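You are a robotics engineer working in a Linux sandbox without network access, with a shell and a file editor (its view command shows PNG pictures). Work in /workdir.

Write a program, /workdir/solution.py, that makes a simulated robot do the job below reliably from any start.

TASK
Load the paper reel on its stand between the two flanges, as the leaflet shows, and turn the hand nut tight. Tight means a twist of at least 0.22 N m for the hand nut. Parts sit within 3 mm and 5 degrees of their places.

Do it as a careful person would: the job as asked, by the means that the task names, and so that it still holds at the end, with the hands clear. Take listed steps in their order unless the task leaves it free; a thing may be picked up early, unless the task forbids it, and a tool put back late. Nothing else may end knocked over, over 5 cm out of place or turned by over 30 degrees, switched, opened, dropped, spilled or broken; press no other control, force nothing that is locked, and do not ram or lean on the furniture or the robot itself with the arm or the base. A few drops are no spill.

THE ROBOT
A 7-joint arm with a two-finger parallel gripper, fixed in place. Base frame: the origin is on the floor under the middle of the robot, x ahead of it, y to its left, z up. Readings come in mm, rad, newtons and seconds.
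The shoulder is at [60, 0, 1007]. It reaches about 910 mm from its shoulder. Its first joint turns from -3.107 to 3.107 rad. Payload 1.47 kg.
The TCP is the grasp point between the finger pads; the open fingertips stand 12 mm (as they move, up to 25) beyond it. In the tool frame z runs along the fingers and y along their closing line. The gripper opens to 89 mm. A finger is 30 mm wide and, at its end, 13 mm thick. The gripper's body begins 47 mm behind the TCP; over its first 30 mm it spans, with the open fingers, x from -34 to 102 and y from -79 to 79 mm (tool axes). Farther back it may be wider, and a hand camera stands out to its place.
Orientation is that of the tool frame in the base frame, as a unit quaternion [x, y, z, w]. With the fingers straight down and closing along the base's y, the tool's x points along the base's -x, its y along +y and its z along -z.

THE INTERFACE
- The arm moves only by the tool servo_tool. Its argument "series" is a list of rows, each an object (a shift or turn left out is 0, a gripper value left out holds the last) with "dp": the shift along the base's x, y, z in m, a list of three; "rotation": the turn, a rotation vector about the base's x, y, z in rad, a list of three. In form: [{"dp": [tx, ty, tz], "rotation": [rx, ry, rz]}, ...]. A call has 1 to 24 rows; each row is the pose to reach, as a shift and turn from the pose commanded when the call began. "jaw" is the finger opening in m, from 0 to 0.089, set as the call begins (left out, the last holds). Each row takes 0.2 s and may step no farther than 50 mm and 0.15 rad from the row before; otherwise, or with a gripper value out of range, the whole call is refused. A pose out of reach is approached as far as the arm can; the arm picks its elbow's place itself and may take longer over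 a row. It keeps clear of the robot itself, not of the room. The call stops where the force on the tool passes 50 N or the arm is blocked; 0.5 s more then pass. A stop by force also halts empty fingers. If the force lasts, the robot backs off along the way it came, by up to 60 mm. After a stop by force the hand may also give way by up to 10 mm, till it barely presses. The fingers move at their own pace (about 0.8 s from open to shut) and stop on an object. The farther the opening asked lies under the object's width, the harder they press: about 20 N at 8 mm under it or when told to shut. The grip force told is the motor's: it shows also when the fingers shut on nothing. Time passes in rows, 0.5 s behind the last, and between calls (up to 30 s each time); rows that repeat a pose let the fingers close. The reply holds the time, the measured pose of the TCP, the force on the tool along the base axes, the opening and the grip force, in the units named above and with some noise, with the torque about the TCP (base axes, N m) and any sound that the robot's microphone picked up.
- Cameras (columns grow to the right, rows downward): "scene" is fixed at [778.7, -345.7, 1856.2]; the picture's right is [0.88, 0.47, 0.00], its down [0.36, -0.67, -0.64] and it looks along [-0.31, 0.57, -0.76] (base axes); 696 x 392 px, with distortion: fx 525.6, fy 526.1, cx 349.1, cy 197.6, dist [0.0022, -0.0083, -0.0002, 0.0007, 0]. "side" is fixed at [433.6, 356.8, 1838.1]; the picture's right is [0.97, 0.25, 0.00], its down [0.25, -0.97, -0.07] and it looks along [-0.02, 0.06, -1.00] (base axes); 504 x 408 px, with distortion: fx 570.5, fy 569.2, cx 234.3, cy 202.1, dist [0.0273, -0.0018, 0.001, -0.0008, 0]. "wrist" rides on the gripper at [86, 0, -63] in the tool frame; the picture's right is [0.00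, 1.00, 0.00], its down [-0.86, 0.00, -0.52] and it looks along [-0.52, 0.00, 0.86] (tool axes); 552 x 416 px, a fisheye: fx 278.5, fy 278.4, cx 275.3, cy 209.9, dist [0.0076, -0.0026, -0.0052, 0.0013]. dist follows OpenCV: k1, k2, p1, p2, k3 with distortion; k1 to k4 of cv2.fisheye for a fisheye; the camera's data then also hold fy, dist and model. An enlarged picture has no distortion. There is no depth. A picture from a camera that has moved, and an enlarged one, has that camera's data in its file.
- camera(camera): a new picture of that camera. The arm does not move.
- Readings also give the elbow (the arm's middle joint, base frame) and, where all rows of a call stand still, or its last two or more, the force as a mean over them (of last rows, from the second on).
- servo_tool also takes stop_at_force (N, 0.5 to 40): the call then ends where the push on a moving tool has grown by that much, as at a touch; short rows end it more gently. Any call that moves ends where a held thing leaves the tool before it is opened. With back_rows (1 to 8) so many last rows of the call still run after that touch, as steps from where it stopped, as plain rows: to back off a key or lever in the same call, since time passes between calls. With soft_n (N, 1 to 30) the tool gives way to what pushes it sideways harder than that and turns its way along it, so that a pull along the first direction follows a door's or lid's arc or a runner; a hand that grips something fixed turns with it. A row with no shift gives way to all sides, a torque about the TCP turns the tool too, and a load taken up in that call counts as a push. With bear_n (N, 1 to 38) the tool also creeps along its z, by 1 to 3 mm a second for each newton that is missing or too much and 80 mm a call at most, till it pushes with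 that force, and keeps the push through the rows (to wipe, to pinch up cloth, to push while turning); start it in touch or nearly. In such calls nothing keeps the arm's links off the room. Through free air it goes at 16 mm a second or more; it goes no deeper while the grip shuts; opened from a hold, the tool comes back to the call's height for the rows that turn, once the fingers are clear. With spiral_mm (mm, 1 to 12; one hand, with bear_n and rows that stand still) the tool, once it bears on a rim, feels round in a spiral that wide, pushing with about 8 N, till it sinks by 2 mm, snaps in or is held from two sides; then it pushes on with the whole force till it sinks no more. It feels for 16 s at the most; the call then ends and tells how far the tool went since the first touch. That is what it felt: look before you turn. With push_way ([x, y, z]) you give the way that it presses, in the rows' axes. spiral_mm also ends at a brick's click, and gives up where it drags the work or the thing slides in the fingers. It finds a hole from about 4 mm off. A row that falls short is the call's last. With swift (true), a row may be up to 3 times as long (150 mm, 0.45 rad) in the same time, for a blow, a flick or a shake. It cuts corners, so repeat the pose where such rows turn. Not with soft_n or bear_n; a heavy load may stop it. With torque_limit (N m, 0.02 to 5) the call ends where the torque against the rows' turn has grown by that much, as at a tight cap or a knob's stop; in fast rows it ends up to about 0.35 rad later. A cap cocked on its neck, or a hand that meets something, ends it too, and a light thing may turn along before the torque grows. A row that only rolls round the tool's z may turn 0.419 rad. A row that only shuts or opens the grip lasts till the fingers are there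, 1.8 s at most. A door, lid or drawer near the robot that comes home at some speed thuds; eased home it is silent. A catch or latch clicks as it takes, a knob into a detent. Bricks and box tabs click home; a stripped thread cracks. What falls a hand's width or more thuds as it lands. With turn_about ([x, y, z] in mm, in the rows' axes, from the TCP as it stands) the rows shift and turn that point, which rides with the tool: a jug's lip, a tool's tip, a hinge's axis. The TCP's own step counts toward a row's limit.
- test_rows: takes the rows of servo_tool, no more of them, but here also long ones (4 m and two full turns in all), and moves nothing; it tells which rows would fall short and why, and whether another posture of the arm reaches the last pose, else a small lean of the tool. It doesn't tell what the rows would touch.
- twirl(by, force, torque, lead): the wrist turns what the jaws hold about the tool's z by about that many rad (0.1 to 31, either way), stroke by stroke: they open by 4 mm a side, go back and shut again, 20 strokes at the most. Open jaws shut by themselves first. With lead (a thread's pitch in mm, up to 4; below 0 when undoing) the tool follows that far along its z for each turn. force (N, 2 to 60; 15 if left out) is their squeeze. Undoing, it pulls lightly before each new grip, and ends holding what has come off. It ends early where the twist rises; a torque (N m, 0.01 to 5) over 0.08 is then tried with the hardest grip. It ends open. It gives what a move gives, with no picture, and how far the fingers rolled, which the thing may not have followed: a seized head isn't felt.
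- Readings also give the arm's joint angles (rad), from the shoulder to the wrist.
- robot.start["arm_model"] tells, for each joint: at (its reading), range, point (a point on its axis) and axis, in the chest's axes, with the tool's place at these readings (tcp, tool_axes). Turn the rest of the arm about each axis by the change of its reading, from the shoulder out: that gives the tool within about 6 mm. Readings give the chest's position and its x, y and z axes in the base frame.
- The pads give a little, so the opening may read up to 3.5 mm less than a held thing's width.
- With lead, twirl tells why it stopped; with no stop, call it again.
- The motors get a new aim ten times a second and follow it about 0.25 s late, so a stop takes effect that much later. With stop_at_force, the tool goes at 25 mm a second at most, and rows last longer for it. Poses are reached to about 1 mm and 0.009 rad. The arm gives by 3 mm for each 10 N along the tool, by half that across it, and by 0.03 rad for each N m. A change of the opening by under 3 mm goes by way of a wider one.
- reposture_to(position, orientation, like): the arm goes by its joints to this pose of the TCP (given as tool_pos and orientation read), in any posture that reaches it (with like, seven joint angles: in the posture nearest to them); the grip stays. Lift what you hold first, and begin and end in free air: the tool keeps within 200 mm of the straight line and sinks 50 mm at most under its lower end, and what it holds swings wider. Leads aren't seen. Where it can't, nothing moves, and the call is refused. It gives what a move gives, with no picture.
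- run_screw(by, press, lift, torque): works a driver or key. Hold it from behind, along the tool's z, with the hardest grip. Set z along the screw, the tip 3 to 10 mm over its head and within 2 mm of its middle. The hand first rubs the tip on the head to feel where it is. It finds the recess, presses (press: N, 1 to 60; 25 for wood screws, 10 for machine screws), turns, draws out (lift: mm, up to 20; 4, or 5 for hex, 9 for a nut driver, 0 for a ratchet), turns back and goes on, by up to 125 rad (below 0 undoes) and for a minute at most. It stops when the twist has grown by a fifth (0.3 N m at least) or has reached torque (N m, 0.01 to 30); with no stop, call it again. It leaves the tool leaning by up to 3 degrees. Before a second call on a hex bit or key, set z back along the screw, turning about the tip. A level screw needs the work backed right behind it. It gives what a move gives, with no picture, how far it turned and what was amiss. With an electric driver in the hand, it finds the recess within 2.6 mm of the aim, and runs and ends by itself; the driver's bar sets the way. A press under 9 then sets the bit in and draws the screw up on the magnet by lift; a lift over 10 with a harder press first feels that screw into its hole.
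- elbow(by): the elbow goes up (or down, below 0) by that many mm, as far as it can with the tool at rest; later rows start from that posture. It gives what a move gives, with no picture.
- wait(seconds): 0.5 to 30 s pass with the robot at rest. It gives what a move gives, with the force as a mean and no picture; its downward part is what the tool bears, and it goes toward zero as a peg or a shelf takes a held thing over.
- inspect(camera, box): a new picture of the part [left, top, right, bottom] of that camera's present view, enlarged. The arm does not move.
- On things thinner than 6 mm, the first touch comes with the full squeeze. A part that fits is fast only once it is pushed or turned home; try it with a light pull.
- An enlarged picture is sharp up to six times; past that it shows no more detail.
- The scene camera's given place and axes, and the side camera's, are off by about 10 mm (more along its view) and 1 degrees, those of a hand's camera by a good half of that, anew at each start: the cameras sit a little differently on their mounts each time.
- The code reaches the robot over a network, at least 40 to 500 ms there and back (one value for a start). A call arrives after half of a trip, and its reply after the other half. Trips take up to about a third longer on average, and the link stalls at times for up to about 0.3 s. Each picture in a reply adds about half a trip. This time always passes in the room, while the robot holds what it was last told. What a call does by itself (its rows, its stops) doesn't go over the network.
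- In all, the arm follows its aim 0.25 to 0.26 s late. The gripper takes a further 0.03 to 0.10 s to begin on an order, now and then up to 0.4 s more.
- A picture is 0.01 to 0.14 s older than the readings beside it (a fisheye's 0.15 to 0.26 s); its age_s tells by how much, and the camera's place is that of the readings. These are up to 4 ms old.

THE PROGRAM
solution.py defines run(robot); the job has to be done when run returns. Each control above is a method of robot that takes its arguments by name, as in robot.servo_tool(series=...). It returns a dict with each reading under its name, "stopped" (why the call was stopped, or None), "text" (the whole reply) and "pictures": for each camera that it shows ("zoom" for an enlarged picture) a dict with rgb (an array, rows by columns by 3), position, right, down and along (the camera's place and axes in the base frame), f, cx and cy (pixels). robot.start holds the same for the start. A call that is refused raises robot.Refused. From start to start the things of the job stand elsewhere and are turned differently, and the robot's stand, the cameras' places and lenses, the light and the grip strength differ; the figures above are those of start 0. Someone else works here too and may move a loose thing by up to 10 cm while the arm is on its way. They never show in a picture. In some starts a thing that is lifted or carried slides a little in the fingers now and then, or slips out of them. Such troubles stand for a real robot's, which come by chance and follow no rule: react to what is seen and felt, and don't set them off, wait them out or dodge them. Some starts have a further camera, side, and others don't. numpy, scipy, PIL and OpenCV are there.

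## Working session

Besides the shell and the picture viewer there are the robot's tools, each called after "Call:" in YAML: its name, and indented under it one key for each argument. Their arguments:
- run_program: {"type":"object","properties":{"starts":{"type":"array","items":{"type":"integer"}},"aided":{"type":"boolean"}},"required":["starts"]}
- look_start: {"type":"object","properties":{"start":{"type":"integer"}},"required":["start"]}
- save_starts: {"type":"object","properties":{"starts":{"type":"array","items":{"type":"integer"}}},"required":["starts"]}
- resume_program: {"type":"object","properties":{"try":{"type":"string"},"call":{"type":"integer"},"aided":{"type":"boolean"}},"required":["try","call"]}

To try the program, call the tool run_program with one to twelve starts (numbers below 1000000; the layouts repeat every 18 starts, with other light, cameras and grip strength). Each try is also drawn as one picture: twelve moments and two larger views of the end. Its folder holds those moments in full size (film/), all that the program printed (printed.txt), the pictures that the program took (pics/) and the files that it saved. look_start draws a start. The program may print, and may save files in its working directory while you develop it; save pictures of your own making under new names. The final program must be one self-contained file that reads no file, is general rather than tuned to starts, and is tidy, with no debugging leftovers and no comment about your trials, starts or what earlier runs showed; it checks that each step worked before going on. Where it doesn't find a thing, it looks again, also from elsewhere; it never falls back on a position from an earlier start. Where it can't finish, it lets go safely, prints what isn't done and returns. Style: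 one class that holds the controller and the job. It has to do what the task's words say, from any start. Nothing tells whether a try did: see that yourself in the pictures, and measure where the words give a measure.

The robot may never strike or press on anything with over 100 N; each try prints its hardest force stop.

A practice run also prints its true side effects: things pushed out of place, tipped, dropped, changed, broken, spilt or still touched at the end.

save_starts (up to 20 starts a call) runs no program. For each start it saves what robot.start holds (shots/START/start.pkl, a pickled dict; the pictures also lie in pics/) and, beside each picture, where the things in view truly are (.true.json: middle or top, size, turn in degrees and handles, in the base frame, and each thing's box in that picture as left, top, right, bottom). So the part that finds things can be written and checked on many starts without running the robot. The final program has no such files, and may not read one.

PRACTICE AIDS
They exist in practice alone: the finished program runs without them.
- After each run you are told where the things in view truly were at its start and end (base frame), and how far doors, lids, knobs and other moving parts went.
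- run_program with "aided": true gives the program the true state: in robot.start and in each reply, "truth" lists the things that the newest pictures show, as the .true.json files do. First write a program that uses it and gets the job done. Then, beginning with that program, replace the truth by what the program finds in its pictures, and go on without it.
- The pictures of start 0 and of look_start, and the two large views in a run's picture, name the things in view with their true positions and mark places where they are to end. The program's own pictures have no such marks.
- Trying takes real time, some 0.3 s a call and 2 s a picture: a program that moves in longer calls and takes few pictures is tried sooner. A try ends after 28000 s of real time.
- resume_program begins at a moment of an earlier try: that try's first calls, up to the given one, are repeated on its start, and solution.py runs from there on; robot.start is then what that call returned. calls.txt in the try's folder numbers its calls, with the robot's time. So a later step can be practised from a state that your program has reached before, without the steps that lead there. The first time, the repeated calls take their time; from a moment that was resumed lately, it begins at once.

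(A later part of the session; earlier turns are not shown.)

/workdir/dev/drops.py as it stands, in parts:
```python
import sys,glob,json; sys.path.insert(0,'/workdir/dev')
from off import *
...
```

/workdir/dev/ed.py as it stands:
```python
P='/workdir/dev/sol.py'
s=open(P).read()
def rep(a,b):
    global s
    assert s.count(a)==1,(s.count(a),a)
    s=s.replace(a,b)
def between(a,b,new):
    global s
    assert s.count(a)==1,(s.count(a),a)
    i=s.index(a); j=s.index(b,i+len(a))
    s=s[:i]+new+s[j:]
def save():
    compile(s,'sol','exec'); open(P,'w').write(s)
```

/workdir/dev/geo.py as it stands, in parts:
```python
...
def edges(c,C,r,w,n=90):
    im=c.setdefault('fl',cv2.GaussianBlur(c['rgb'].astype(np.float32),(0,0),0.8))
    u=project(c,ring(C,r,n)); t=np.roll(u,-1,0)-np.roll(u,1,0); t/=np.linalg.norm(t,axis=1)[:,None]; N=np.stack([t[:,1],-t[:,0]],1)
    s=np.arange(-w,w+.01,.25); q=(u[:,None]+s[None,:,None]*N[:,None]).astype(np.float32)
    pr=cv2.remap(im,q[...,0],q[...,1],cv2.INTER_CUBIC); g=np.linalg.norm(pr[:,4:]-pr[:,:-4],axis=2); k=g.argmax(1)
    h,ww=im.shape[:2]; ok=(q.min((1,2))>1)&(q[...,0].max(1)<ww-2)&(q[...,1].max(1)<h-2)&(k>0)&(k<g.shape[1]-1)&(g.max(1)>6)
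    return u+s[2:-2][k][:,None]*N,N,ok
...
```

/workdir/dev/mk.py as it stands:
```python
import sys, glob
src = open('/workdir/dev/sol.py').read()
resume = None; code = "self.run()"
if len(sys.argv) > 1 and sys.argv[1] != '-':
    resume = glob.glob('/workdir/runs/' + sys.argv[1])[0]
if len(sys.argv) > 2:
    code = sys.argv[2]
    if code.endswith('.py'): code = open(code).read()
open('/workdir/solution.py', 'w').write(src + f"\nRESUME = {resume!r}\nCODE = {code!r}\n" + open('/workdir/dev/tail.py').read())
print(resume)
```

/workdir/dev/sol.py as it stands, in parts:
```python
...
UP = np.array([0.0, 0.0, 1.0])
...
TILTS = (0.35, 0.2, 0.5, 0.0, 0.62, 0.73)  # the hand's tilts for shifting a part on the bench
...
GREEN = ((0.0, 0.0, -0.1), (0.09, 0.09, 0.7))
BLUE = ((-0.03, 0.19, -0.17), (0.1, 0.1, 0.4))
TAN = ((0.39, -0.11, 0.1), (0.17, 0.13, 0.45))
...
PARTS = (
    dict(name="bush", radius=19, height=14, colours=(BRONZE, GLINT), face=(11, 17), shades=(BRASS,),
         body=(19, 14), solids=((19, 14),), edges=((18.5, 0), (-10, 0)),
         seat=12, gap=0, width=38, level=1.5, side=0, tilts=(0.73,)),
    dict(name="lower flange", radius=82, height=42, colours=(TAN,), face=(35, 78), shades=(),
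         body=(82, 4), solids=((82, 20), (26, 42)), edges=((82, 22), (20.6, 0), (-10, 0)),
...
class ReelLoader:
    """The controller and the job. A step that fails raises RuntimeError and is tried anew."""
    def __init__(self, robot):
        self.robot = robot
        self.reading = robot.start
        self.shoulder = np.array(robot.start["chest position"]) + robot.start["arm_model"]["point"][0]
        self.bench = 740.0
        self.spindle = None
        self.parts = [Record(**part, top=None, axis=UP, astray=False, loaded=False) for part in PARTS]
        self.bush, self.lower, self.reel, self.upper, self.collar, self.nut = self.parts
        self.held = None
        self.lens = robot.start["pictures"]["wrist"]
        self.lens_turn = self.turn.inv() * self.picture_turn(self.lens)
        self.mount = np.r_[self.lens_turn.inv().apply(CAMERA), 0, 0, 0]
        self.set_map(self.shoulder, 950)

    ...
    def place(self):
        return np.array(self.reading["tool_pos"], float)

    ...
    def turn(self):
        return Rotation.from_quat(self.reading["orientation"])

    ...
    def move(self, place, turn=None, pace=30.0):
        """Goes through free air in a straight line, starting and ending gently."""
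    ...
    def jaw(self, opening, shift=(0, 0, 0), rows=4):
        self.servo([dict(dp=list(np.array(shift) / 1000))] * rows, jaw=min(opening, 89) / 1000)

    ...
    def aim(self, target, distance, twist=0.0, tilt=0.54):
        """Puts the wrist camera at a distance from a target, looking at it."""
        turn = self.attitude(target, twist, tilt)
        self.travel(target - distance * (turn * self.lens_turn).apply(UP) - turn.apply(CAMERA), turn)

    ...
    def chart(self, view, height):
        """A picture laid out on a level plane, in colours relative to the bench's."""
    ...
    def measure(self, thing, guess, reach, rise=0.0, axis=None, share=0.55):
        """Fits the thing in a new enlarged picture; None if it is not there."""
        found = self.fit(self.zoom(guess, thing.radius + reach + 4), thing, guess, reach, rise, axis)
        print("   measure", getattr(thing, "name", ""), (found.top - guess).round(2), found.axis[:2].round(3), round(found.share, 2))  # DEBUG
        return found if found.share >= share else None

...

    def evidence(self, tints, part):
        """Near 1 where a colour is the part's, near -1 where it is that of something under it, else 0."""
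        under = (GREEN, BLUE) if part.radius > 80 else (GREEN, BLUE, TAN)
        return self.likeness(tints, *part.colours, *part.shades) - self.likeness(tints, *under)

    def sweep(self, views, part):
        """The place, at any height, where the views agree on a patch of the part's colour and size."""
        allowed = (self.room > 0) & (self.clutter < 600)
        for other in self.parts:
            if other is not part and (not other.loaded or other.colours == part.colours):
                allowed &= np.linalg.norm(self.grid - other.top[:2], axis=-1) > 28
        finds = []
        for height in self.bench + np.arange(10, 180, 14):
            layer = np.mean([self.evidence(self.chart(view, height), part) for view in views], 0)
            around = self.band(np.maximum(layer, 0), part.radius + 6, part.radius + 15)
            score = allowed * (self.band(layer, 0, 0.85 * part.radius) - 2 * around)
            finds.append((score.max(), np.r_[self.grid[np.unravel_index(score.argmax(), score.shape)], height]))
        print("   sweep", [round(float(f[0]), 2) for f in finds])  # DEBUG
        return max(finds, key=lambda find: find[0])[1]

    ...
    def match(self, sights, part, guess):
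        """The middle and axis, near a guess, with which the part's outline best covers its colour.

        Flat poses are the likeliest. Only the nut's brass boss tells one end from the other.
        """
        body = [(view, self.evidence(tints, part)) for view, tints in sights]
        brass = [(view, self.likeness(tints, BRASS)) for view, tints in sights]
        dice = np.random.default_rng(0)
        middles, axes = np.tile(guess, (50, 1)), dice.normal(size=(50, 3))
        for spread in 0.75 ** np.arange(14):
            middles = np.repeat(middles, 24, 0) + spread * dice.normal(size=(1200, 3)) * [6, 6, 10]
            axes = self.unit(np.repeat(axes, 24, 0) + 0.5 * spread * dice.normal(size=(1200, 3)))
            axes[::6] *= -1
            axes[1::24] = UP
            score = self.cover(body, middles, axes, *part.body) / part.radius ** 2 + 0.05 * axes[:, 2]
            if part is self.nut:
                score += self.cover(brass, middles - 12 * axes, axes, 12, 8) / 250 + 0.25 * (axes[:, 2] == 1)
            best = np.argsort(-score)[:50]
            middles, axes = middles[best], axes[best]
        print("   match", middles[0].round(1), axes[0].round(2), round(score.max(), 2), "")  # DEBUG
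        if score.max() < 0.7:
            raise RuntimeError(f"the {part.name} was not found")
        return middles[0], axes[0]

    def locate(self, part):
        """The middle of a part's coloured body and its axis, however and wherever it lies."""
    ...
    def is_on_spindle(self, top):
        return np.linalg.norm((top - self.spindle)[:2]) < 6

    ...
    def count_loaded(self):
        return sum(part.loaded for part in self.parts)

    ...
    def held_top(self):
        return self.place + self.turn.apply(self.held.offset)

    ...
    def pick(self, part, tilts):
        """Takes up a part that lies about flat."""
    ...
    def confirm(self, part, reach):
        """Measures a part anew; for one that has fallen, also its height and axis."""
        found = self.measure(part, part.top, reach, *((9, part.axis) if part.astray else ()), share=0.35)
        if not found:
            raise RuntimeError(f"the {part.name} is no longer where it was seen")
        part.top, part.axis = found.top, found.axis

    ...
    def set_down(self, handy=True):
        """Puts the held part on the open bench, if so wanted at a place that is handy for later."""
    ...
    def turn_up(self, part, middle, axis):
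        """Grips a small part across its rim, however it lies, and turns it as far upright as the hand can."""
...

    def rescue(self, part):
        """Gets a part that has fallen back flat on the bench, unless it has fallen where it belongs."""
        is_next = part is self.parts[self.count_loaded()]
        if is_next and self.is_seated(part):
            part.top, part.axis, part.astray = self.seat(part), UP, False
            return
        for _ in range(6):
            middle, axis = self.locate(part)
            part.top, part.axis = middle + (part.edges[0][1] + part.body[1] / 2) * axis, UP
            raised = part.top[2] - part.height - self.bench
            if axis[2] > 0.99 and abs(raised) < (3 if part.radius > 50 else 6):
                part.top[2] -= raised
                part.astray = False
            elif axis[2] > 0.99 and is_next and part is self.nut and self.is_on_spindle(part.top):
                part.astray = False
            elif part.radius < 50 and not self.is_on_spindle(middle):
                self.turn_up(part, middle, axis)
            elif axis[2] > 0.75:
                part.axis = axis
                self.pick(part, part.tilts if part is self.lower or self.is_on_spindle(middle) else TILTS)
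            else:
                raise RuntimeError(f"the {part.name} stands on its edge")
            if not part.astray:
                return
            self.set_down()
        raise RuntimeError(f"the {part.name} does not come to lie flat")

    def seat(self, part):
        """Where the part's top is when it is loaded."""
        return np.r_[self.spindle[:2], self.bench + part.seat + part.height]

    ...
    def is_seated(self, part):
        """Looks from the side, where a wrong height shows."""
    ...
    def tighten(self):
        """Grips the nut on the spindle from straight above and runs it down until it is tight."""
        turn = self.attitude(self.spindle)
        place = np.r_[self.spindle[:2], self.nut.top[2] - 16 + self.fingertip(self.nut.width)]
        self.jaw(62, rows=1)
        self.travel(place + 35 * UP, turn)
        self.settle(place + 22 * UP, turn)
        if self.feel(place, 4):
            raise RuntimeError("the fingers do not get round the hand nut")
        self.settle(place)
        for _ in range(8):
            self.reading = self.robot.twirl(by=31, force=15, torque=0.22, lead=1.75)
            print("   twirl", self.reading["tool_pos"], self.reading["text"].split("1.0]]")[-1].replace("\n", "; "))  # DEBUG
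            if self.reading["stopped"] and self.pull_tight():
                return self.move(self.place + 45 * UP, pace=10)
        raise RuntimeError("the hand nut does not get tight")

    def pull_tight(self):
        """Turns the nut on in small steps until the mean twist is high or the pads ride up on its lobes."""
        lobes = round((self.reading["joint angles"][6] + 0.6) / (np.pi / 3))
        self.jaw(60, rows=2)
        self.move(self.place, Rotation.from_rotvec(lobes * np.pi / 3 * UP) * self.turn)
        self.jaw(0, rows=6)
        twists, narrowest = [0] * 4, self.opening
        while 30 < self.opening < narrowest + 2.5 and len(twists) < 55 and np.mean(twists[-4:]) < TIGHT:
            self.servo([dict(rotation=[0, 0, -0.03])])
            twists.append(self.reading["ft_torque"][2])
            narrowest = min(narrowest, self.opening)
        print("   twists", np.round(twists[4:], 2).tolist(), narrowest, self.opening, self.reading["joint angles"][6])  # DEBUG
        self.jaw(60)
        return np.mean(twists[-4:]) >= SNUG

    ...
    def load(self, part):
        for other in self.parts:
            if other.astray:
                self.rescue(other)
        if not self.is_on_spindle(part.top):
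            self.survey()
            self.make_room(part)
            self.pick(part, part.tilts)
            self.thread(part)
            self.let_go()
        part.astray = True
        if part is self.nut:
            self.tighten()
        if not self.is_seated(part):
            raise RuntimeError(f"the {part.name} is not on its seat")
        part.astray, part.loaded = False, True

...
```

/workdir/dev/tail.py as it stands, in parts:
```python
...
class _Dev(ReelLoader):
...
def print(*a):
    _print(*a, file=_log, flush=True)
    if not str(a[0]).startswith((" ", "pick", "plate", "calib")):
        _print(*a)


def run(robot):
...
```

View /tmp/s.png

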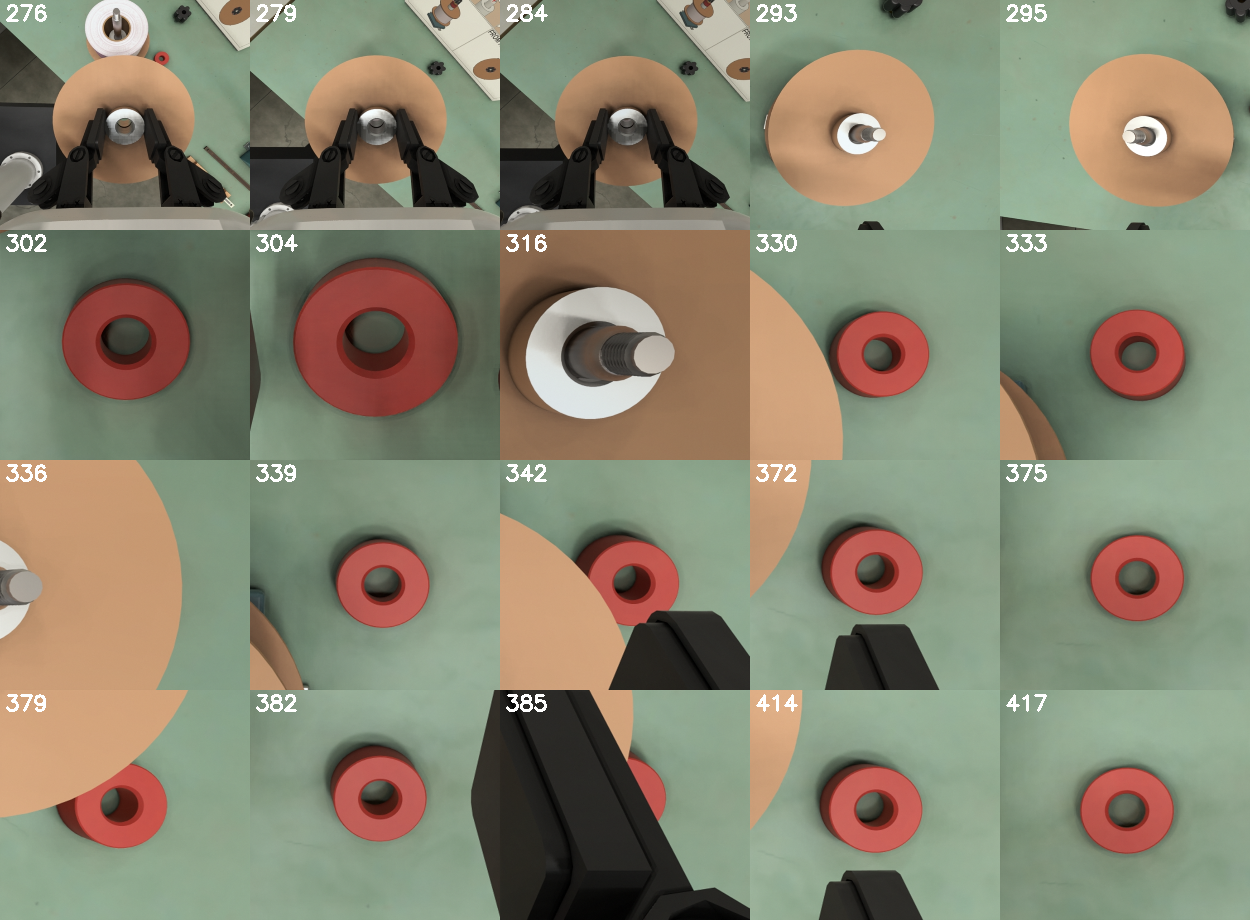

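```bash
cd /workdir; cat > /tmp/e.py <<'EOF'
import sys; sys.path.insert(0,'/workdir/dev')
from ed import *
rep('''    def evidence(self, tints, part):
        """Near 1 where a colour is the part's, near -1 where it is that of something under it, else 0."""
        under = (GREEN, BLUE) if part.radius > 80 else (GREEN, BLUE, TAN)''','''    def evidence(self, tints, part, height):
        """Near 1 where a colour is the part's, near -1 where it is that of something under it, else 0."""
        under = (GREEN, BLUE, TAN) if part.radius < 80 and height > self.bench + 25 else (GREEN, BLUE)''')
rep('self.evidence(self.chart(view, height), part) for','self.evidence(self.chart(view, height), part, height) for')
rep('self.evidence(tints, part)) for','self.evidence(tints, part, guess[2])) for')
between('    def rescue(self, part):','    def seat(self, part):','''    def lies_flat(self, part, middle, axis):
        """Whether a part lies on the bench the right way up, as its edges show from straight above."""
        top = np.r_[middle[:2], self.bench + part.height]
        if axis[2] < 0.7 or abs(part.top[2] - top[2]) > (3 if part.radius > 50 else 8):
            return False
        self.aim(top, 400)
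        found = self.measure(part, top, 8, share=0.4 if part is self.nut else 0.55)
        part.top = found.top if found else part.top
        return found is not None

    def rescue(self, part):
        """Gets a part that has fallen back flat on the bench, unless it has fallen where it belongs."""
        is_next = part is self.parts[self.count_loaded()]
        if is_next and self.is_seated(part):
            part.top, part.axis = self.seat(part), UP
            return
        for _ in range(6):
            middle, axis = self.locate(part)
            part.top, part.axis = middle + (part.edges[0][1] + part.body[1] / 2) * axis, UP
            is_threaded = is_next and part is self.nut and axis[2] > 0.99 and self.is_on_spindle(part.top)
            if is_threaded or self.lies_flat(part, middle, axis):
                return
            if part.radius < 50 and not self.is_on_spindle(middle):
                self.turn_up(part, middle, axis)
            elif axis[2] > 0.75:
                part.axis = axis
                self.pick(part, part.tilts if part is self.lower or self.is_on_spindle(middle) else TILTS)
            else:
                raise RuntimeError(f"the {part.name} stands on its edge")
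            self.set_down()
        raise RuntimeError(f"the {part.name} does not come to lie flat")

''')
rep('''                self.rescue(other)
''','''                self.rescue(other)
                other.astray = False
''')
rep('''        """Measures a part anew; for one that has fallen, also its height and axis."""
        found = self.measure(part, part.top, reach, *((9, part.axis) if part.astray else ()), share=0.35)
        if not found:
''','''        """Measures a part anew; if it has fallen, also its height and axis. Missed twice, it counts as fallen."""
        found = self.measure(part, part.top, reach, *((9, part.axis) if part.astray else ()), share=0.35)
        part.astray |= part.missed and not found
        part.missed = not found
        if not found:
''')
rep('top=None, axis=UP, astray=False, loaded=False) for part in PARTS]','top=None, axis=UP, missed=False, astray=False, loaded=False) for part in PARTS]')
rep('''        lobes = round((self.reading["joint angles"][6] + 0.6) / (np.pi / 3))
''','''        lobes = np.clip(round((self.reading["joint angles"][6] + 0.6) / (np.pi / 3)), -2, 2)
''')
rep('''            narrowest = min(narrowest, self.opening)
''','''            narrowest = min(narrowest, self.opening)
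            self.check_centred()
''')
rep('''            if self.reading["stopped"] and self.pull_tight():
                return self.move(self.place + 45 * UP, pace=10)
        raise RuntimeError("the hand nut does not get tight")
''','''            self.check_centred()
            if self.reading["stopped"] and self.pull_tight():
                return self.move(self.place + 45 * UP, pace=10)
        raise RuntimeError("the hand nut does not get tight")

    def check_centred(self):
        if not self.is_on_spindle(self.place) or self.place[2] < self.seat(self.nut)[2] - 2:
            raise RuntimeError("the hand has drifted off the hand nut")
''')
save()
EOF
python3 /tmp/e.py; cd runs; grep -h "twirl" 027_*/log.txt 029_*/log.txt | sed -e 's/; stops so far[^;]*//' | cut -c1-120 | grep stopped | head -30; cat /workdir/dev/drops.py | head -40
```

```text
   twirl [421.0, 420.7, 915.2] ; fingers rolled: 4.067; strokes: 4; stopped: the twist at the wrist rose to the torque a
   twirl [421.0, 420.7, 914.1] ; fingers rolled: 3.334; strokes: 4; stopped: the twist at the wrist rose to the torque a
   twirl [279.3, 420.5, 915.1] ; fingers rolled: 4.067; strokes: 4; stopped: the twist at the wrist rose to the torque a
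   twirl [384.7, 385.9, 913.9] ; fingers rolled: 4.067; strokes: 4; stopped: the twist at the wrist rose to the torque a
   twirl [280.0, 490.5, 915.1] ; fingers rolled: 2.356; strokes: 3; stopped: the twist at the wrist rose to the torque a
   twirl [349.6, 491.2, 913.6] ; fingers rolled: 3.194; strokes: 4; stopped: the twist at the wrist rose to the torque a
   twirl [278.9, 491.5, 914.6] ; fingers rolled: 4.084; strokes: 4; stopped: the twist at the wrist rose to the torque a
   twirl [314.8, 456.6, 915.2] ; fingers rolled: 5.166; strokes: 4; stopped: the twist at the wrist rose to the torque a
   twirl [350.1, 420.8, 915.6] ; fingers rolled: 3.63; strokes: 4; stopped: the twist at the wrist rose to the torque as
   twirl [350.5, 420.8, 915.5] ; fingers rolled: 3.63; strokes: 4; stopped: the twist at the wrist rose to the torque as
   twirl [279.0, 491.1, 914.3] ; fingers rolled: 4.067; strokes: 4; stopped: the twist at the wrist rose to the torque a
   twirl [279.1, 420.6, 913.7] ; fingers rolled: 4.084; strokes: 4; stopped: the twist at the wrist rose to the torque a
   twirl [279.6, 420.4, 913.2] ; fingers rolled: 4.084; strokes: 4; stopped: the twist at the wrist rose to the torque a
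   twirl [544.9, 0.3, 913.9] ; fingers rolled: 4.276; strokes: 4; stopped: the twist at the wrist rose to the torque ask
   twirl [314.9, 457.1, 916.3] ; fingers rolled: 3.84; strokes: 4; stopped: the twist at the wrist rose to the torque as
   twirl [350.1, 420.2, 913.4] ; fingers rolled: 2.356; strokes: 3; stopped: the twist at the wrist rose to the torque a
   twirl [312.9, 409.3, 879.9] ; fingers rolled: 0.244; strokes: 2; stopped: the grip shut on nothing
   twirl [350.1, 420.9, 913.2] ; fingers rolled: 0.716; strokes: 2; stopped: the twist at the wrist rose to the torque a
   twirl [279.1, 491.7, 913.4] ; fingers rolled: 2.339; strokes: 3; stopped: the twist at the wrist rose to the torque a
   twirl [544.9, -0.2, 917.2] ; fingers rolled: 3.63; strokes: 4; stopped: the twist at the wrist rose to the torque ask
   twirl [314.6, 526.8, 914.5] ; fingers rolled: 3.63; strokes: 4; stopped: the twist at the wrist rose to the torque as
   twirl [420.8, 420.8, 915.6] ; fingers rolled: 3.421; strokes: 4; stopped: the twist at the wrist rose to the torque a
   twirl [278.9, 421.4, 919.4] ; fingers rolled: 3.63; strokes: 4; stopped: the twist at the wrist rose to the torque as
   twirl [420.8, 420.7, 914.5] ; fingers rolled: 3.63; strokes: 4; stopped: the twist at the wrist rose to the torque as
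   twirl [314.6, 456.3, 915.7] ; fingers rolled: 4.067; strokes: 4; stopped: the twist at the wrist rose to the torque a
import sys,glob,json; sys.path.insert(0,'/workdir/dev')
from off import *
from sol import *
def state(run):
    f=sorted(glob.glob(f'{run}/state_*'))[0]
    s=ReelLoader.__new__(ReelLoader); s.__dict__.update(pickle.load(open(f,'rb')))
    for part,spec in zip(s.parts,PARTS): part.__dict__.update(spec); part.__dict__.setdefault('lean',np.zeros(2))
    return s
def load(pattern='runs/026_*'):
    out=[]
    for r in sorted(glob.glob(pattern)):
        for d in pickle.load(open(r+'/drops.pkl','rb')):
            s=state(r)
            for pair in d['far']:
                for v in pair:
                    if v: v.rgb=cv2.imdecode(v.rgb,1); v.on_hand=True
            out.append(Record(run=r[5:],s=s,part=[p for p in s.parts if p.name==d['name']][0],c=np.array(d['truth']['centre']),tilt=d['truth']['tilt'],wide=[w for w,z in d['far']],zoom=[z for w,z in d['far'] if z]))
    return out
```

```bash
cd /workdir; cat > /tmp/inject.py <<'EOF'
dice = np.random.default_rng(int(abs(self.place[0] * 10 + self.robot.start["force"][0] * 1000 + self.robot.start["force"][1] * 100)))
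count = {}
def move(self, place, turn=None, pace=30.0, dice=dice, count=count):
    far = np.linalg.norm(place - self.place)
    if self.held and far > 45 and count.get(self.held.part.name, 0) < 2 and dice.random() < 0.22:
        part = self.held.part
        count[part.name] = count.get(part.name, 0) + 1
        s = dice.uniform(0.3, 1.0)
        spin = np.zeros(3) if turn is None else (turn * self.turn.inv()).as_rotvec()
        ReelLoader.move(self, self.place + s * (place - self.place), Rotation.from_rotvec(s * spin) * self.turn, pace)
        print("   INJECT", part.name, self.held_top().round(0), (self.held_top() - self.spindle).round(0))
        self.held = None
        self.jaw(self.opening + 14, rows=6)
        part.astray = True
        raise RuntimeError(f"{part.name} dropped")
    return ReelLoader.move(self, place, turn, pace)
_Dev.move = move
self.run()
EOF
python3 - <<'EOF'
s=open('/workdir/dev/tail.py').read()
s=s.replace('''(" ", "pick", "plate", "calib")''','''(" ", "pick", "plate", "calib", "set down", "turn up")''')
s=s.replace('''    if not str(a[0]).startswith(''','''    if not str(a[0]).endswith(("dropped.", "slipped out of the fingers.")) and not str(a[0]).startswith(''')
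open('/workdir/dev/tail.py','w').write(s)
EOF
python3 dev/mk.py - /tmp/inject.py
```

```text
None
```

Call:
run_program:
  starts: [324,325,326,327,328,329,330,331]

```text
start 324: the program ran to its end; ended at 1173 s after 531 calls; force stops 0; side effects: none; picture: runs/030_start324/film.png
truly, at the start (base frame, mm): bronze bush middle [243.0, 387.0, 747.0], turned -139.0 degrees; hardboard flange middle [194.0, 532.0, 761.0], turned -41.0 degrees; paper reel middle [387.0, 609.0, 770.0], turned 121.0 degrees; hardboard flange middle [533.0, 251.0, 761.0], turned -55.0 degrees; brake collar middle [543.0, 526.0, 748.0], turned 60.0 degrees; hand nut middle [643.0, 397.0, 752.0], turned 133.0 degrees
truly, at the end (base frame, mm): bronze bush middle [420.0, 421.0, 759.0], turned -168.0 degrees; hardboard flange middle [421.0, 421.0, 787.0], turned -65.0 degrees; paper reel middle [421.0, 420.0, 816.0], turned 109.0 degrees; hardboard flange middle [420.0, 420.0, 845.0], turned -36.0 degrees; brake collar middle [421.0, 421.0, 874.0], turned 72.0 degrees; hand nut middle [421.0, 421.0, 894.0], turned 120.0 degrees; leaflet middle [698.0, 637.0, 873.0], turned -42.0 degrees
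The reel is loaded and the hand nut is tight.

start 325: the program ran to its end; ended at 173 s after 134 calls; force stops 0; side effects: none; picture: runs/030_start325/film.png
truly, at the start (base frame, mm): bronze bush middle [643.0, 368.0, 747.0], turned 53.0 degrees; hardboard flange middle [224.0, 514.0, 761.0], turned -42.0 degrees; paper reel middle [436.0, 579.0, 770.0], turned 47.0 degrees; hardboard flange middle [563.0, 237.0, 761.0], turned -60.0 degrees; brake collar middle [532.0, 476.0, 748.0], turned 36.0 degrees; hand nut middle [721.0, 395.0, 752.0], turned -55.0 degrees
truly, at the end (base frame, mm): bronze bush middle [643.0, 368.0, 747.0], turned 53.0 degrees; hardboard flange middle [224.0, 514.0, 761.0], turned -42.0 degrees; paper reel middle [436.0, 579.0, 770.0], turned 47.0 degrees; hardboard flange middle [563.0, 237.0, 761.0], turned -60.0 degrees; brake collar middle [523.0, 540.0, 748.0], turned 48.0 degrees; hand nut middle [721.0, 395.0, 752.0], turned -55.0 degrees
Mishap: the brake collar could not be gripped.
Mishap: the brake collar could not be gripped.
Mishap: the brake collar could not be gripped.
Mishap: the brake collar could not be gripped.
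Mishap: the brake collar could not be gripped.
Mishap: the brake collar could not be gripped.
Mishap: the brake collar could not be gripped.
Not done: bush, lower flange, reel, upper flange, brake collar, hand nut.

start 326: the program ran to its end; ended at 1142 s after 643 calls; force stops 0; side effects: reel paper was dropped, not set down; picture: runs/030_start326/film.png
truly, at the start (base frame, mm): bronze bush middle [398.0, 439.0, 747.0], turned 24.0 degrees; hardboard flange middle [122.0, 491.0, 761.0], turned -84.0 degrees; paper reel middle [289.0, 644.0, 770.0], turned -45.0 degrees; hardboard flange middle [358.0, 268.0, 761.0], turned -33.0 degrees; brake collar middle [359.0, 520.0, 748.0], turned 16.0 degrees; hand nut middle [533.0, 419.0, 752.0], turned 33.0 degrees
truly, at the end (base frame, mm): bronze bush middle [280.0, 421.0, 759.0], turned -23.0 degrees; hardboard flange middle [280.0, 421.0, 787.0], turned -113.0 degrees; paper reel middle [280.0, 421.0, 816.0], turned -55.0 degrees; hardboard flange middle [279.0, 421.0, 845.0], turned -11.0 degrees; brake collar middle [279.0, 421.0, 874.0], turned 26.0 degrees; hand nut middle [279.0, 421.0, 894.0], turned 36.0 degrees; leaflet middle [588.0, 637.0, 873.0], turned -51.0 degrees
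The reel is loaded and the hand nut is tight.

start 327: the program ran to its end; ended at 967 s after 685 calls; force stops 0; side effects: reel paper was dropped, not set down; reel bush was dropped, not set down; reel nut was dropped, not set down; picture: runs/030_start327/film.png
truly, at the start (base frame, mm): bronze bush middle [724.0, 281.0, 747.0], turned -81.0 degrees; hardboard flange middle [192.0, 439.0, 761.0], turned -44.0 degrees; paper reel middle [330.0, 643.0, 770.0], turned -26.0 degrees; hardboard flange middle [489.0, 193.0, 761.0], turned -80.0 degrees; brake collar middle [497.0, 489.0, 748.0], turned 48.0 degrees; hand nut middle [657.0, 392.0, 752.0], turned -35.0 degrees
truly, at the end (base frame, mm): bronze bush middle [385.0, 385.0, 759.0], turned -164.0 degrees; hardboard flange middle [385.0, 386.0, 787.0], turned -64.0 degrees; paper reel middle [386.0, 385.0, 816.0], turned -40.0 degrees; hardboard flange middle [386.0, 385.0, 845.0], turned -45.0 degrees; brake collar middle [385.0, 386.0, 874.0], turned 50.0 degrees; hand nut middle [853.0, 346.0, 752.0], turned -129.0 degrees; leaflet middle [631.0, 637.0, 873.0], turned -44.0 degrees
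Mishap: the hand cannot get at the hand nut.
Mishap: the hand cannot get at the hand nut.
Mishap: the hand cannot get at the hand nut.
Mishap: the hand cannot get at the hand nut.
Mishap: the hand cannot get at the hand nut.
Mishap: the hand cannot get at the hand nut.
Mishap: the hand cannot get at the hand nut.
Not done: hand nut.

start 328: the program ran to its end; ended at 1188 s after 682 calls; force stops 0; side effects: none; picture: runs/030_start328/film.png
truly, at the start (base frame, mm): bronze bush middle [390.0, 554.0, 747.0], turned -41.0 degrees; hardboard flange middle [111.0, 578.0, 761.0], turned 39.0 degrees; paper reel middle [275.0, 687.0, 770.0], turned -55.0 degrees; hardboard flange middle [360.0, 316.0, 761.0], turned -20.0 degrees; brake collar middle [458.0, 512.0, 748.0], turned 179.0 degrees; hand nut middle [561.0, 348.0, 752.0], turned 119.0 degrees
truly, at the end (base frame, mm): bronze bush middle [279.0, 492.0, 759.0], turned -37.0 degrees; hardboard flange middle [280.0, 491.0, 787.0], turned 32.0 degrees; paper reel middle [280.0, 492.0, 816.0], turned -68.0 degrees; hardboard flange middle [279.0, 492.0, 845.0], turned -8.0 degrees; brake collar middle [279.0, 492.0, 874.0], turned -78.0 degrees; hand nut middle [279.0, 491.0, 894.0], turned -99.0 degrees; leaflet middle [498.0, 780.0, 873.0], turned -41.0 degrees
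The reel is loaded and the hand nut is tight.

start 329: the program ran to its end; ended at 694 s after 492 calls; force stops 0; side effects: none; picture: runs/030_start329/film.png
truly, at the start (base frame, mm): bronze bush middle [385.0, 582.0, 747.0], turned -113.0 degrees; hardboard flange middle [125.0, 580.0, 761.0], turned -43.0 degrees; paper reel middle [302.0, 710.0, 770.0], turned -65.0 degrees; hardboard flange middle [401.0, 325.0, 761.0], turned -50.0 degrees; brake collar middle [481.0, 456.0, 748.0], turned -84.0 degrees; hand nut middle [611.0, 448.0, 752.0], turned -44.0 degrees
truly, at the end (base frame, mm): bronze bush middle [350.0, 491.0, 759.0], turned -125.0 degrees; hardboard flange middle [350.0, 492.0, 787.0], turned -76.0 degrees; paper reel middle [349.0, 492.0, 816.0], turned -86.0 degrees; hardboard flange middle [350.0, 491.0, 845.0], turned -34.0 degrees; brake collar middle [350.0, 491.0, 874.0], turned -118.0 degrees; hand nut middle [725.0, 285.0, 752.0], turned 105.0 degrees; leaflet middle [649.0, 685.0, 873.0], turned -43.0 degrees
Mishap: the hand cannot get at the hand nut.
Mishap: the hand cannot get at the hand nut.
Mishap: the hand cannot get at the hand nut.
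Mishap: the hand cannot get at the hand nut.
Mishap: the hand cannot get at the hand nut.
Mishap: the hand cannot get at the hand nut.
Mishap: the hand cannot get at the hand nut.
Not done: hand nut.

start 330: the program ran to its end; ended at 1006 s after 702 calls; force stops 0; side effects: none; picture: runs/030_start330/film.png
truly, at the start (base frame, mm): bronze bush middle [608.0, 434.0, 747.0], turned -47.0 degrees; hardboard flange middle [57.0, 595.0, 761.0], turned -46.0 degrees; paper reel middle [227.0, 736.0, 770.0], turned -72.0 degrees; hardboard flange middle [365.0, 394.0, 761.0], turned -60.0 degrees; brake collar middle [324.0, 647.0, 748.0], turned 73.0 degrees; hand nut middle [473.0, 492.0, 752.0], turned 157.0 degrees; new element middle [573.0, 43.0, 756.0], turned -45.0 degrees
truly, at the end (base frame, mm): bronze bush middle [280.0, 491.0, 759.0], turned -18.0 degrees; hardboard flange middle [279.0, 492.0, 787.0], turned -79.0 degrees; paper reel middle [278.0, 492.0, 816.0], turned -91.0 degrees; hardboard flange middle [333.0, 337.0, 761.0], turned 117.0 degrees; brake collar middle [163.0, 479.0, 748.0], turned 124.0 degrees; hand nut middle [473.0, 492.0, 752.0], turned 157.0 degrees; new element middle [573.0, 43.0, 756.0], turned -45.0 degrees; leaflet middle [593.0, 650.0, 873.0], turned -45.0 degrees; burnt element middle [647.0, 82.0, 742.0], turned -43.0 degrees
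Mishap: the arm did not get there (out of reach).
Mishap: the upper flange cannot be drawn clear of the stand.
Mishap: the upper flange cannot be drawn clear of the stand.
Mishap while clearing the hand: the arm did not get there (out of reach).
Not done: upper flange, brake collar, hand nut.

start 331: the program ran to its end; ended at 838 s after 470 calls; force stops 0; side effects: none; picture: runs/030_start331/film.png
truly, at the start (base frame, mm): bronze bush middle [208.0, 412.0, 747.0], turned -56.0 degrees; hardboard flange middle [95.0, 566.0, 761.0], turned -48.0 degrees; paper reel middle [339.0, 611.0, 770.0], turned 145.0 degrees; hardboard flange middle [452.0, 340.0, 761.0], turned -81.0 degrees; brake collar middle [477.0, 557.0, 748.0], turned -176.0 degrees; hand nut middle [642.0, 406.0, 752.0], turned 130.0 degrees
truly, at the end (base frame, mm): bronze bush middle [314.0, 456.0, 759.0], turned -95.0 degrees; hardboard flange middle [314.0, 456.0, 787.0], turned -80.0 degrees; paper reel middle [315.0, 456.0, 816.0], turned 123.0 degrees; hardboard flange middle [314.0, 456.0, 845.0], turned -72.0 degrees; brake collar middle [314.0, 457.0, 874.0], turned -168.0 degrees; hand nut middle [314.0, 456.0, 894.0], turned 134.0 degrees; leaflet middle [605.0, 696.0, 873.0], turned -43.0 degrees
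Mishap: the lower flange is no longer where it was seen.
Mishap: the arm did not get there (out of reach).
The reel is loaded and the hand nut is tight.
```

```bash
cd /workdir/runs; for s in 325 327 329 330; do echo "=== $s"; grep -E "INJECT|Mishap|match|turn up|set down|^pick|plate" 030_start$s/log.txt | cut -c1-150 | uniq | tail -22; done; echo; grep -A14 -m1 INJECT 030_start325/log.txt | cut -c1-170
```

```text
=== 325
plate -45.0 [420.6 421.4 896.6] 740.1
pick brake collar [532.9 475.2 756.1] tilt 0.35 twist 0.4 side 0
set down brake collar [559. 508. 756.]
   INJECT brake collar [558. 507. 866.] [138.  86. -31.]
Mishap: brake collar dropped.
   match [523.5 540.  747.6] [ 0.07 -0.01  1.  ] 3.47 
Mishap: the brake collar could not be gripped.
=== 327
Mishap: reel dropped.
   match [346.7 647.6 771.4] [0.01 0.01 1.  ] 4.2 
pick reel [346.3 647.9 800.5] tilt 0.35 twist -0.0 side 42.5
pick upper flange [489.4 193.6 782.5] tilt 0.5 twist -0.6 side 0
pick brake collar [497.7 489.5 756.5] tilt 0.0 twist -0.0 side 0
pick hand nut [657.3 391.8 764.5] tilt 0.35 twist -0.0 side 0
   INJECT hand nut [658. 391. 921.] [272.   6.  24.]
Mishap: hand nut dropped.
   match [853.8 346.7 748.3] [-0.01  0.1  -1.  ] 10.87 
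Mishap: the hand cannot get at the hand nut.
   match [854.6 346.4 747.6] [ 0.   -0.05 -1.  ] 11.08 
Mishap: the hand cannot get at the hand nut.
   match [853.6 346.5 748.6] [ 0.    0.09 -1.  ] 10.96 
Mishap: the hand cannot get at the hand nut.
   match [854.9 346.4 747.5] [-0.   -0.05 -1.  ] 11.11 
Mishap: the hand cannot get at the hand nut.
   match [854.3 346.5 747.6] [ 0.01  0.08 -1.  ] 11.11 
Mishap: the hand cannot get at the hand nut.
   match [853.9 346.7 748. ] [ 0.01  0.09 -1.  ] 10.86 
Mishap: the hand cannot get at the hand nut.
   match [854.5 346.5 747.8] [ 0.   -0.01 -1.  ] 10.88 
Mishap: the hand cannot get at the hand nut.
=== 329
pick bush [435.3 617.4 754.3] tilt 0.73 twist 0.6 side 0
pick lower flange [125.  581.1 782.3] tilt 0.73 twist -0.6 side 0
pick reel [302.4 710.7 800.3] tilt 0.35 twist 0.4 side -42.5
pick upper flange [401.  326.1 782.3] tilt 0.5 twist -0.6 side 0
pick brake collar [481.4 456.9 756.3] tilt 0.5 twist 1.4 side 0
pick hand nut [610.3 448.3 764.3] tilt 0.35 twist -0.0 side 0
   INJECT hand nut [611. 447. 909.] [261. -45.  12.]
Mishap: hand nut dropped.
   match [725.4 283.8 746.3] [ 0.01  0.02 -1.  ] 10.24 
Mishap: the hand cannot get at the hand nut.
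   match [726.2 283.4 745.5] [ 0.01  0.03 -1.  ] 10.18 
Mishap: the hand cannot get at the hand nut.
   match [725.5 283.8 746. ] [ 0.01  0.01 -1.  ] 10.36 
Mishap: the hand cannot get at the hand nut.
   match [725.8 283.5 745.9] [ 0.02  0.02 -1.  ] 10.28 
Mishap: the hand cannot get at the hand nut.
   match [725.6 283.8 746.1] [ 0.02  0.01 -1.  ] 10.39 
Mishap: the hand cannot get at the hand nut.
   match [725.1 284.2 746.4] [ 0.03  0.02 -1.  ] 10.47 
Mishap: the hand cannot get at the hand nut.
   match [725.1 283.9 746.4] [ 0.03  0.01 -1.  ] 10.29 
Mishap: the hand cannot get at the hand nut.
=== 330
pick upper flange [320.7 331.4 782.4] tilt 0.35 twist 0.2 side 0
pick upper flange [320.4 331.3 782.4] tilt 0.35 twist 0.6 side 0
Mishap: the upper flange slipped out of the fingers.
   match [322.2 329.9 758.5] [0.03 0.04 1.  ] 2.93 
pick upper flange [322.7 330.5 776.5] tilt 0.35 twist 0.4 side 0
pick upper flange [321.3 329.2 782. ] tilt 0.35 twist 0.4 side 0
Mishap: the upper flange slipped out of the fingers.
   match [324.1 330.9 759. ] [0.03 0.02 1.  ] 2.91 
pick upper flange [324.6 331.3 777. ] tilt 0.35 twist 0.4 side 0
pick upper flange [323.8 330.9 782.3] tilt 0.35 twist 0.2 side 0
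Mishap: the upper flange slipped out of the fingers.
   match [328.6 332.2 758.7] [-0.02  0.05  1.  ] 2.86 
pick upper flange [328.2 333.1 776.7] tilt 0.35 twist -0.4 side 0
pick upper flange [329.2 331.5 782.5] tilt 0.35 twist 0.2 side 0
pick upper flange [328.8 332.4 783.3] tilt 0.35 twist -0.4 side 0
pick upper flange [328.9 332.1 783.1] tilt 0.35 twist 0.6 side 0
Mishap: the upper flange slipped out of the fingers.
   match [329.  334.  760.5] [-0.02 -0.01  1.  ] 2.85 
pick upper flange [328.7 333.9 778.5] tilt 0.35 twist 0.6 side 0
pick upper flange [328.8 335.7 784.8] tilt 0.35 twist 0.6 side 0
Mishap: the upper flange slipped out of the fingers.
Mishap while clearing the hand: the arm did not get there (out of reach).

   INJECT brake collar [558. 507. 866.] [138.  86. -31.]
      heard thud call 68
Mishap: brake collar dropped.
       [557.9 504.5 878.6] [1.1, 0.3, 0.2] 54.8 None
  [68] recover_ t=86.3 q=[0.747, 0.702, 0.007, 1.398, 0.243, 0.757, -0.689]
  [71] load_bush t=91.8 q=[0.744, 0.639, 0.003, 1.307, 0.216, 0.906, -0.651]
   sweep [0.84, 0.84, 0.63, 0.42, 0.22, 0.11, 0.02, 0.01, 0.02, 0.02, 0.02, 0.02, 0.03]
   match [523.5 540.  747.6] [ 0.07 -0.01  1.  ] 3.47 
   measure brake collar [-0.28  0.56 -0.  ] [ 0. -0.] 0.92
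  [101] pick_brake collar t=130.5 q=[0.899, -0.251, -0.035, 2.187, -0.017, 0.668, 0.014]
Mishap: the brake collar could not be gripped.
       [ 397.   392.1 1080.5] [-0.5, 0.2, -0.3] 88.9 None
  [101] recover_ t=130.5 q=[0.899, -0.251, -0.035, 2.187, -0.017, 0.668, 0.014]
  [104] load_bush t=135.6 q=[0.899, -0.25, -0.035, 2.187, -0.017, 0.67, 0.014]
  [106] pick_brake collar t=136.7 q=[0.906, -0.258, -0.04, 2.19, -0.003, 0.67, 0.0]
```

```bash
cd /workdir/runs; python3 - <<'EOF'
import cv2, numpy as np, glob
ims=[]
for s in (325,327,329,330):
    f=sorted(glob.glob(f'030_start{s}/film/*'))
    im=cv2.imread(f'030_start{s}/film.png')[600:1000,:640]
    m=cv2.imread(f'030_start{s}/map.png')
    ims.append(np.hstack([im,cv2.resize(m,(400,400))]))
cv2.imwrite('/tmp/s.png',cv2.resize(np.vstack([np.hstack(ims[:2]),np.hstack(ims[2:])]),None,fx=0.8,fy=0.8,interpolation=cv2.INTER_AREA))
EOF
```

```text
(no output)
```

View /tmp/s.png

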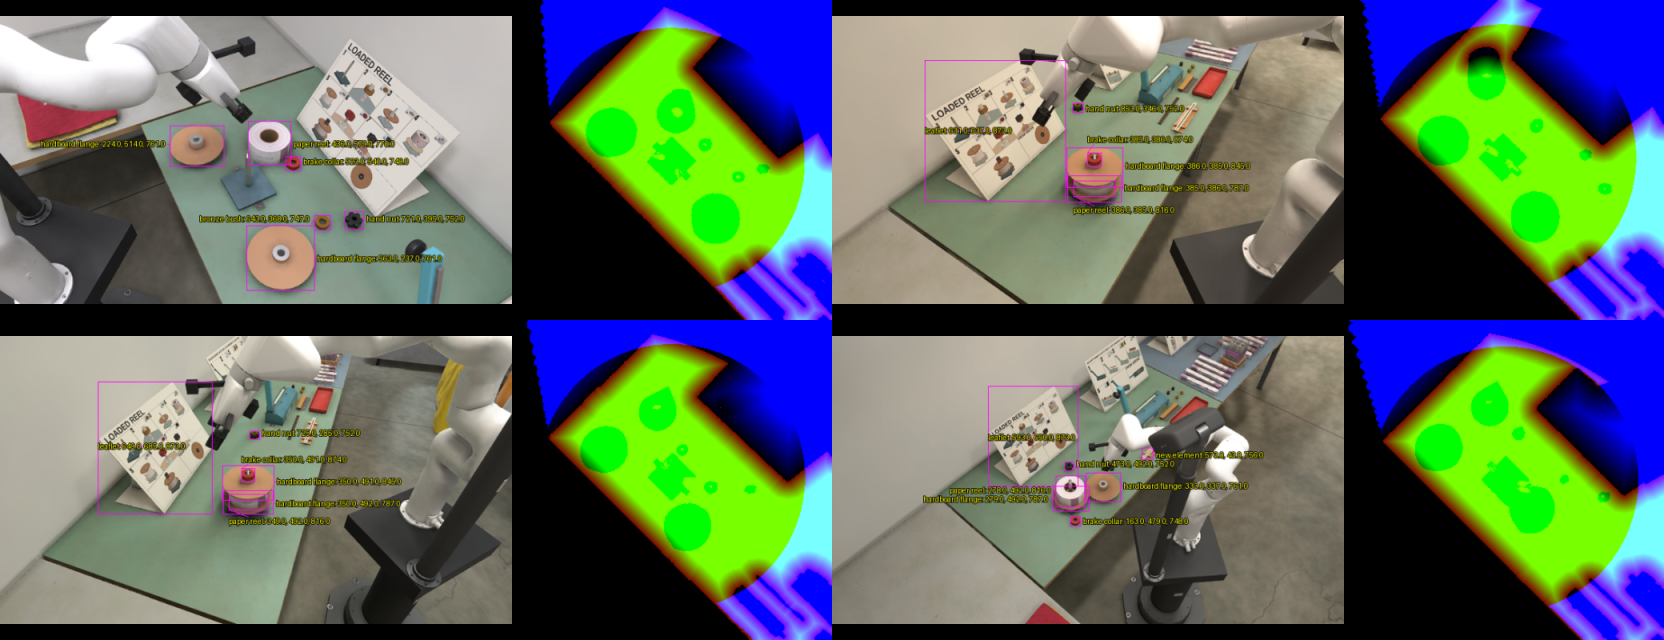

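```bash
cd /workdir/runs; n=$(grep -n "INJECT upper" 030_start330/log.txt | head -1 | cut -d: -f1); sed -n "$((n-12)),$((n+75))p" 030_start330/log.txt | grep -v "^  \[" | cut -c1-170; grep -B3 -A3 "out of reach" 030_start331/log.txt | cut -c1-200
```

```text
   measure reel [-0.57  0.07  0.22] [-0.  0.] 0.97
   measure reel [-0.96  0.47 -0.85] [-0.  0.] 0.94
   seat reel [-0.55  0.18  0.29]
pick upper flange [365.9 393.6 781.6] tilt 0.5 twist 1.0 side 0
   measure upper flange [-1.    0.61  0.  ] [-0.  0.] 0.86
   measure upper flange [0.05 0.1  0.  ] [-0. -0.] 0.9
   grip 39.6 27.7 [0.3 0.4 0.1] [1.3, 0.0, 0.5]
   lifted 39.6 [-0.8, 0.2, -2.3]
   measure upper flange [-0.08 -0.61  0.29] [-0.003 -0.001] 0.96
   INJECT upper flange [283. 485. 959.] [ 4. -7. 63.]
Mishap: upper flange dropped.
       [284.1 481.2 974.1] [0.1, -1.2, 1.3] 54.6 None
   measure upper flange [-0.81  1.25  6.17] [0. 0.] 0.25
   sweep [0.65, 0.65, 0.65, 0.63, 0.58, 0.51, 0.42, 0.34, 0.25, 0.17, 0.1, 0.05, 0.05]
   match [309.6 336.  758.5] [-0.    0.05  1.  ] 2.96 
pick upper flange [309.5 336.9 776.5] tilt 0.35 twist 0.4 side 0
   measure upper flange [-0.17 -1.04  5.38] [0.027 0.036] 0.68
pick upper flange [309.4 335.8 781.9] tilt 0.35 twist -0.2 side 0
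   measure upper flange [ 0.2  -0.19 -0.07] [0.024 0.033] 0.72
   measure upper flange [ 0.31  0.1  -0.35] [0.024 0.044] 0.6
   grip 45.1 26.8 [0.5 0.1 1.1] [0.4, 0.9, 2.1]
   lifted 42.0 [-0.1, -0.1, -0.7]
Mishap: the upper flange cannot be drawn clear of the stand.
       [310.7 329.7 804.4] [0.5, -1.5, 3.6] 40.3 stopped in row 3: the force on the tool changed by as much as was asked; the commanded pose now lies on the row's line, a
set down upper flange [304. 304. 782.]
Mishap while clearing the hand: the upper flange slipped out of the fingers.
   measure upper flange [-1.14  1.25  6.57] [0. 0.] 0.23
   sweep [0.66, 0.65, 0.63, 0.62, 0.57, 0.5, 0.42, 0.34, 0.26, 0.18, 0.11, 0.05, 0.05]
   match [313.2 330.1 759.1] [ 0.02 -0.01  1.  ] 3.0 
pick upper flange [313.5 330.  777.1] tilt 0.35 twist 0.6 side 0
   measure upper flange [-0.68  0.91  5.53] [0.027 0.044] 0.67
pick upper flange [312.8 330.9 782.6] tilt 0.35 twist 0.2 side 0
   measure upper flange [ 0.12 -0.07 -0.46] [0.027 0.037] 0.63
   measure upper flange [-0.14  0.18 -0.24] [0.041 0.027] 0.6
   grip 44.6 27.7 [-0.6  0.4  1.7] [0.7, 0.7, 0.7]
   lifted 40.6 [-1.0, 0.4, 0.4]
   measure upper flange [0.59 1.92 0.74] [0.04  0.044] 0.67
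pick upper flange [313.4 333.  782.6] tilt 0.35 twist -0.2 side 0
   measure upper flange [ 0.32 -0.38 -0.35] [0.035 0.024] 0.72
   measure upper flange [ 0.03  0.2  -1.21] [0.024 0.034] 0.63
   grip 45.3 26.5 [0.5 1.1 0.8] [-0.9, -1.8, 5.0]
   lifted 42.1 [0.0, -0.8, 1.2]
Mishap: the upper flange cannot be drawn clear of the stand.
       [315.2 328.6 802.4] [0.2, -1.8, 5.3] 41.6 stopped in row 2: the force on the tool changed by as much as was asked; the commanded pose now lies on the row's line, a
set down upper flange [304. 304. 782.]
Mishap while clearing the hand: the upper flange slipped out of the fingers.
   measure upper flange [-1.76  1.39  6.58] [-0.  0.] 0.24
   sweep [0.65, 0.64, 0.63, 0.61, 0.56, 0.49, 0.42, 0.34, 0.25, 0.17, 0.1, 0.05, 0.05]
   match [320. 332. 759.] [-0.03  0.04  1.  ] 2.97 
pick upper flange [319.4 332.8 776.9] tilt 0.35 twist -0.4 side 0
   measure upper flange [ 1.3  -1.38  5.5 ] [-0.005  0.059] 0.65
pick upper flange [320.7 331.4 782.4] tilt 0.35 twist -0.2 side 0
   measure upper flange [-0.13  0.23  0.1 ] [-0.024  0.061] 0.66
   measure upper flange [-0.18 -0.14 -0.85] [-0.005  0.051] 0.55
   grip 45.6 27.7 [ 0.2  0.5 -0.1] [0.5, -0.1, 0.6]
   measure upper flange [ 0.28 -0.13  0.75] [0.001 0.059] 0.66
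pick upper flange [320.7 331.4 782.4] tilt 0.35 twist 0.2 side 0
   measure upper flange [-0.38  0.21 -0.24] [-0.006  0.052] 0.65
   measure upper flange [-0.18  0.1  -0.6 ] [-0.016  0.047] 0.6
   grip 46.7 27.7 [ 0.9 -0.1 -1.4] [-0.6, -0.2, -0.1]
   measure upper flange [ 0.28 -0.32  0.8 ] [-0.028  0.055] 0.65
pick upper flange [320.4 331.3 782.4] tilt 0.35 twist 0.6 side 0
   measure upper flange [0.19 0.26 0.07] [0.021 0.047] 0.67
   measure upper flange [-0.41 -0.55 -0.94] [0.026 0.034] 0.67
   grip 44.8 27.9 [-0.3  0.6  1.6] [1.4, 0.5, 2.3]
   lifted 41.0 [-1.4, 1.0, -0.5]
Mishap: the upper flange slipped out of the fingers.
       [321.7 326.1 818.2] [-0.6, 0.8, -0.5] 0.1 stopped in row 4: the held thing left the tool; the commanded pose is now the measured one
   measure upper flange [-1.55  2.15  8.94] [0. 0.] 0.25
   sweep [0.64, 0.63, 0.62, 0.6, 0.55, 0.48, 0.41, 0.33, 0.25, 0.17, 0.09, 0.05, 0.05]
   thread reel 0.5 [-1.6, 0.2, -3.1] 44.7 [ 4.2 -1.3 14. ]
   released [1.4, -1.3, 1.2]
  [344] is_seated_reel t=506.8 q=[1.068, 0.091, -0.105, 2.306, 0.098, 0.405, -0.185]
Mishap: the arm did not get there (out of reach).
       [356.2 429.5 954.5] [-0.4, 0.1, 0.6] 88.4 None
  [346] recover_ t=509.5 q=[1.059, -0.024, -0.099, 2.227, 0.047, 0.597, -0.14]
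  [349] load_reel t=513.4 q=[1.059, -0.024, -0.099, 2.227, 0.047, 0.597, -0.14]
```

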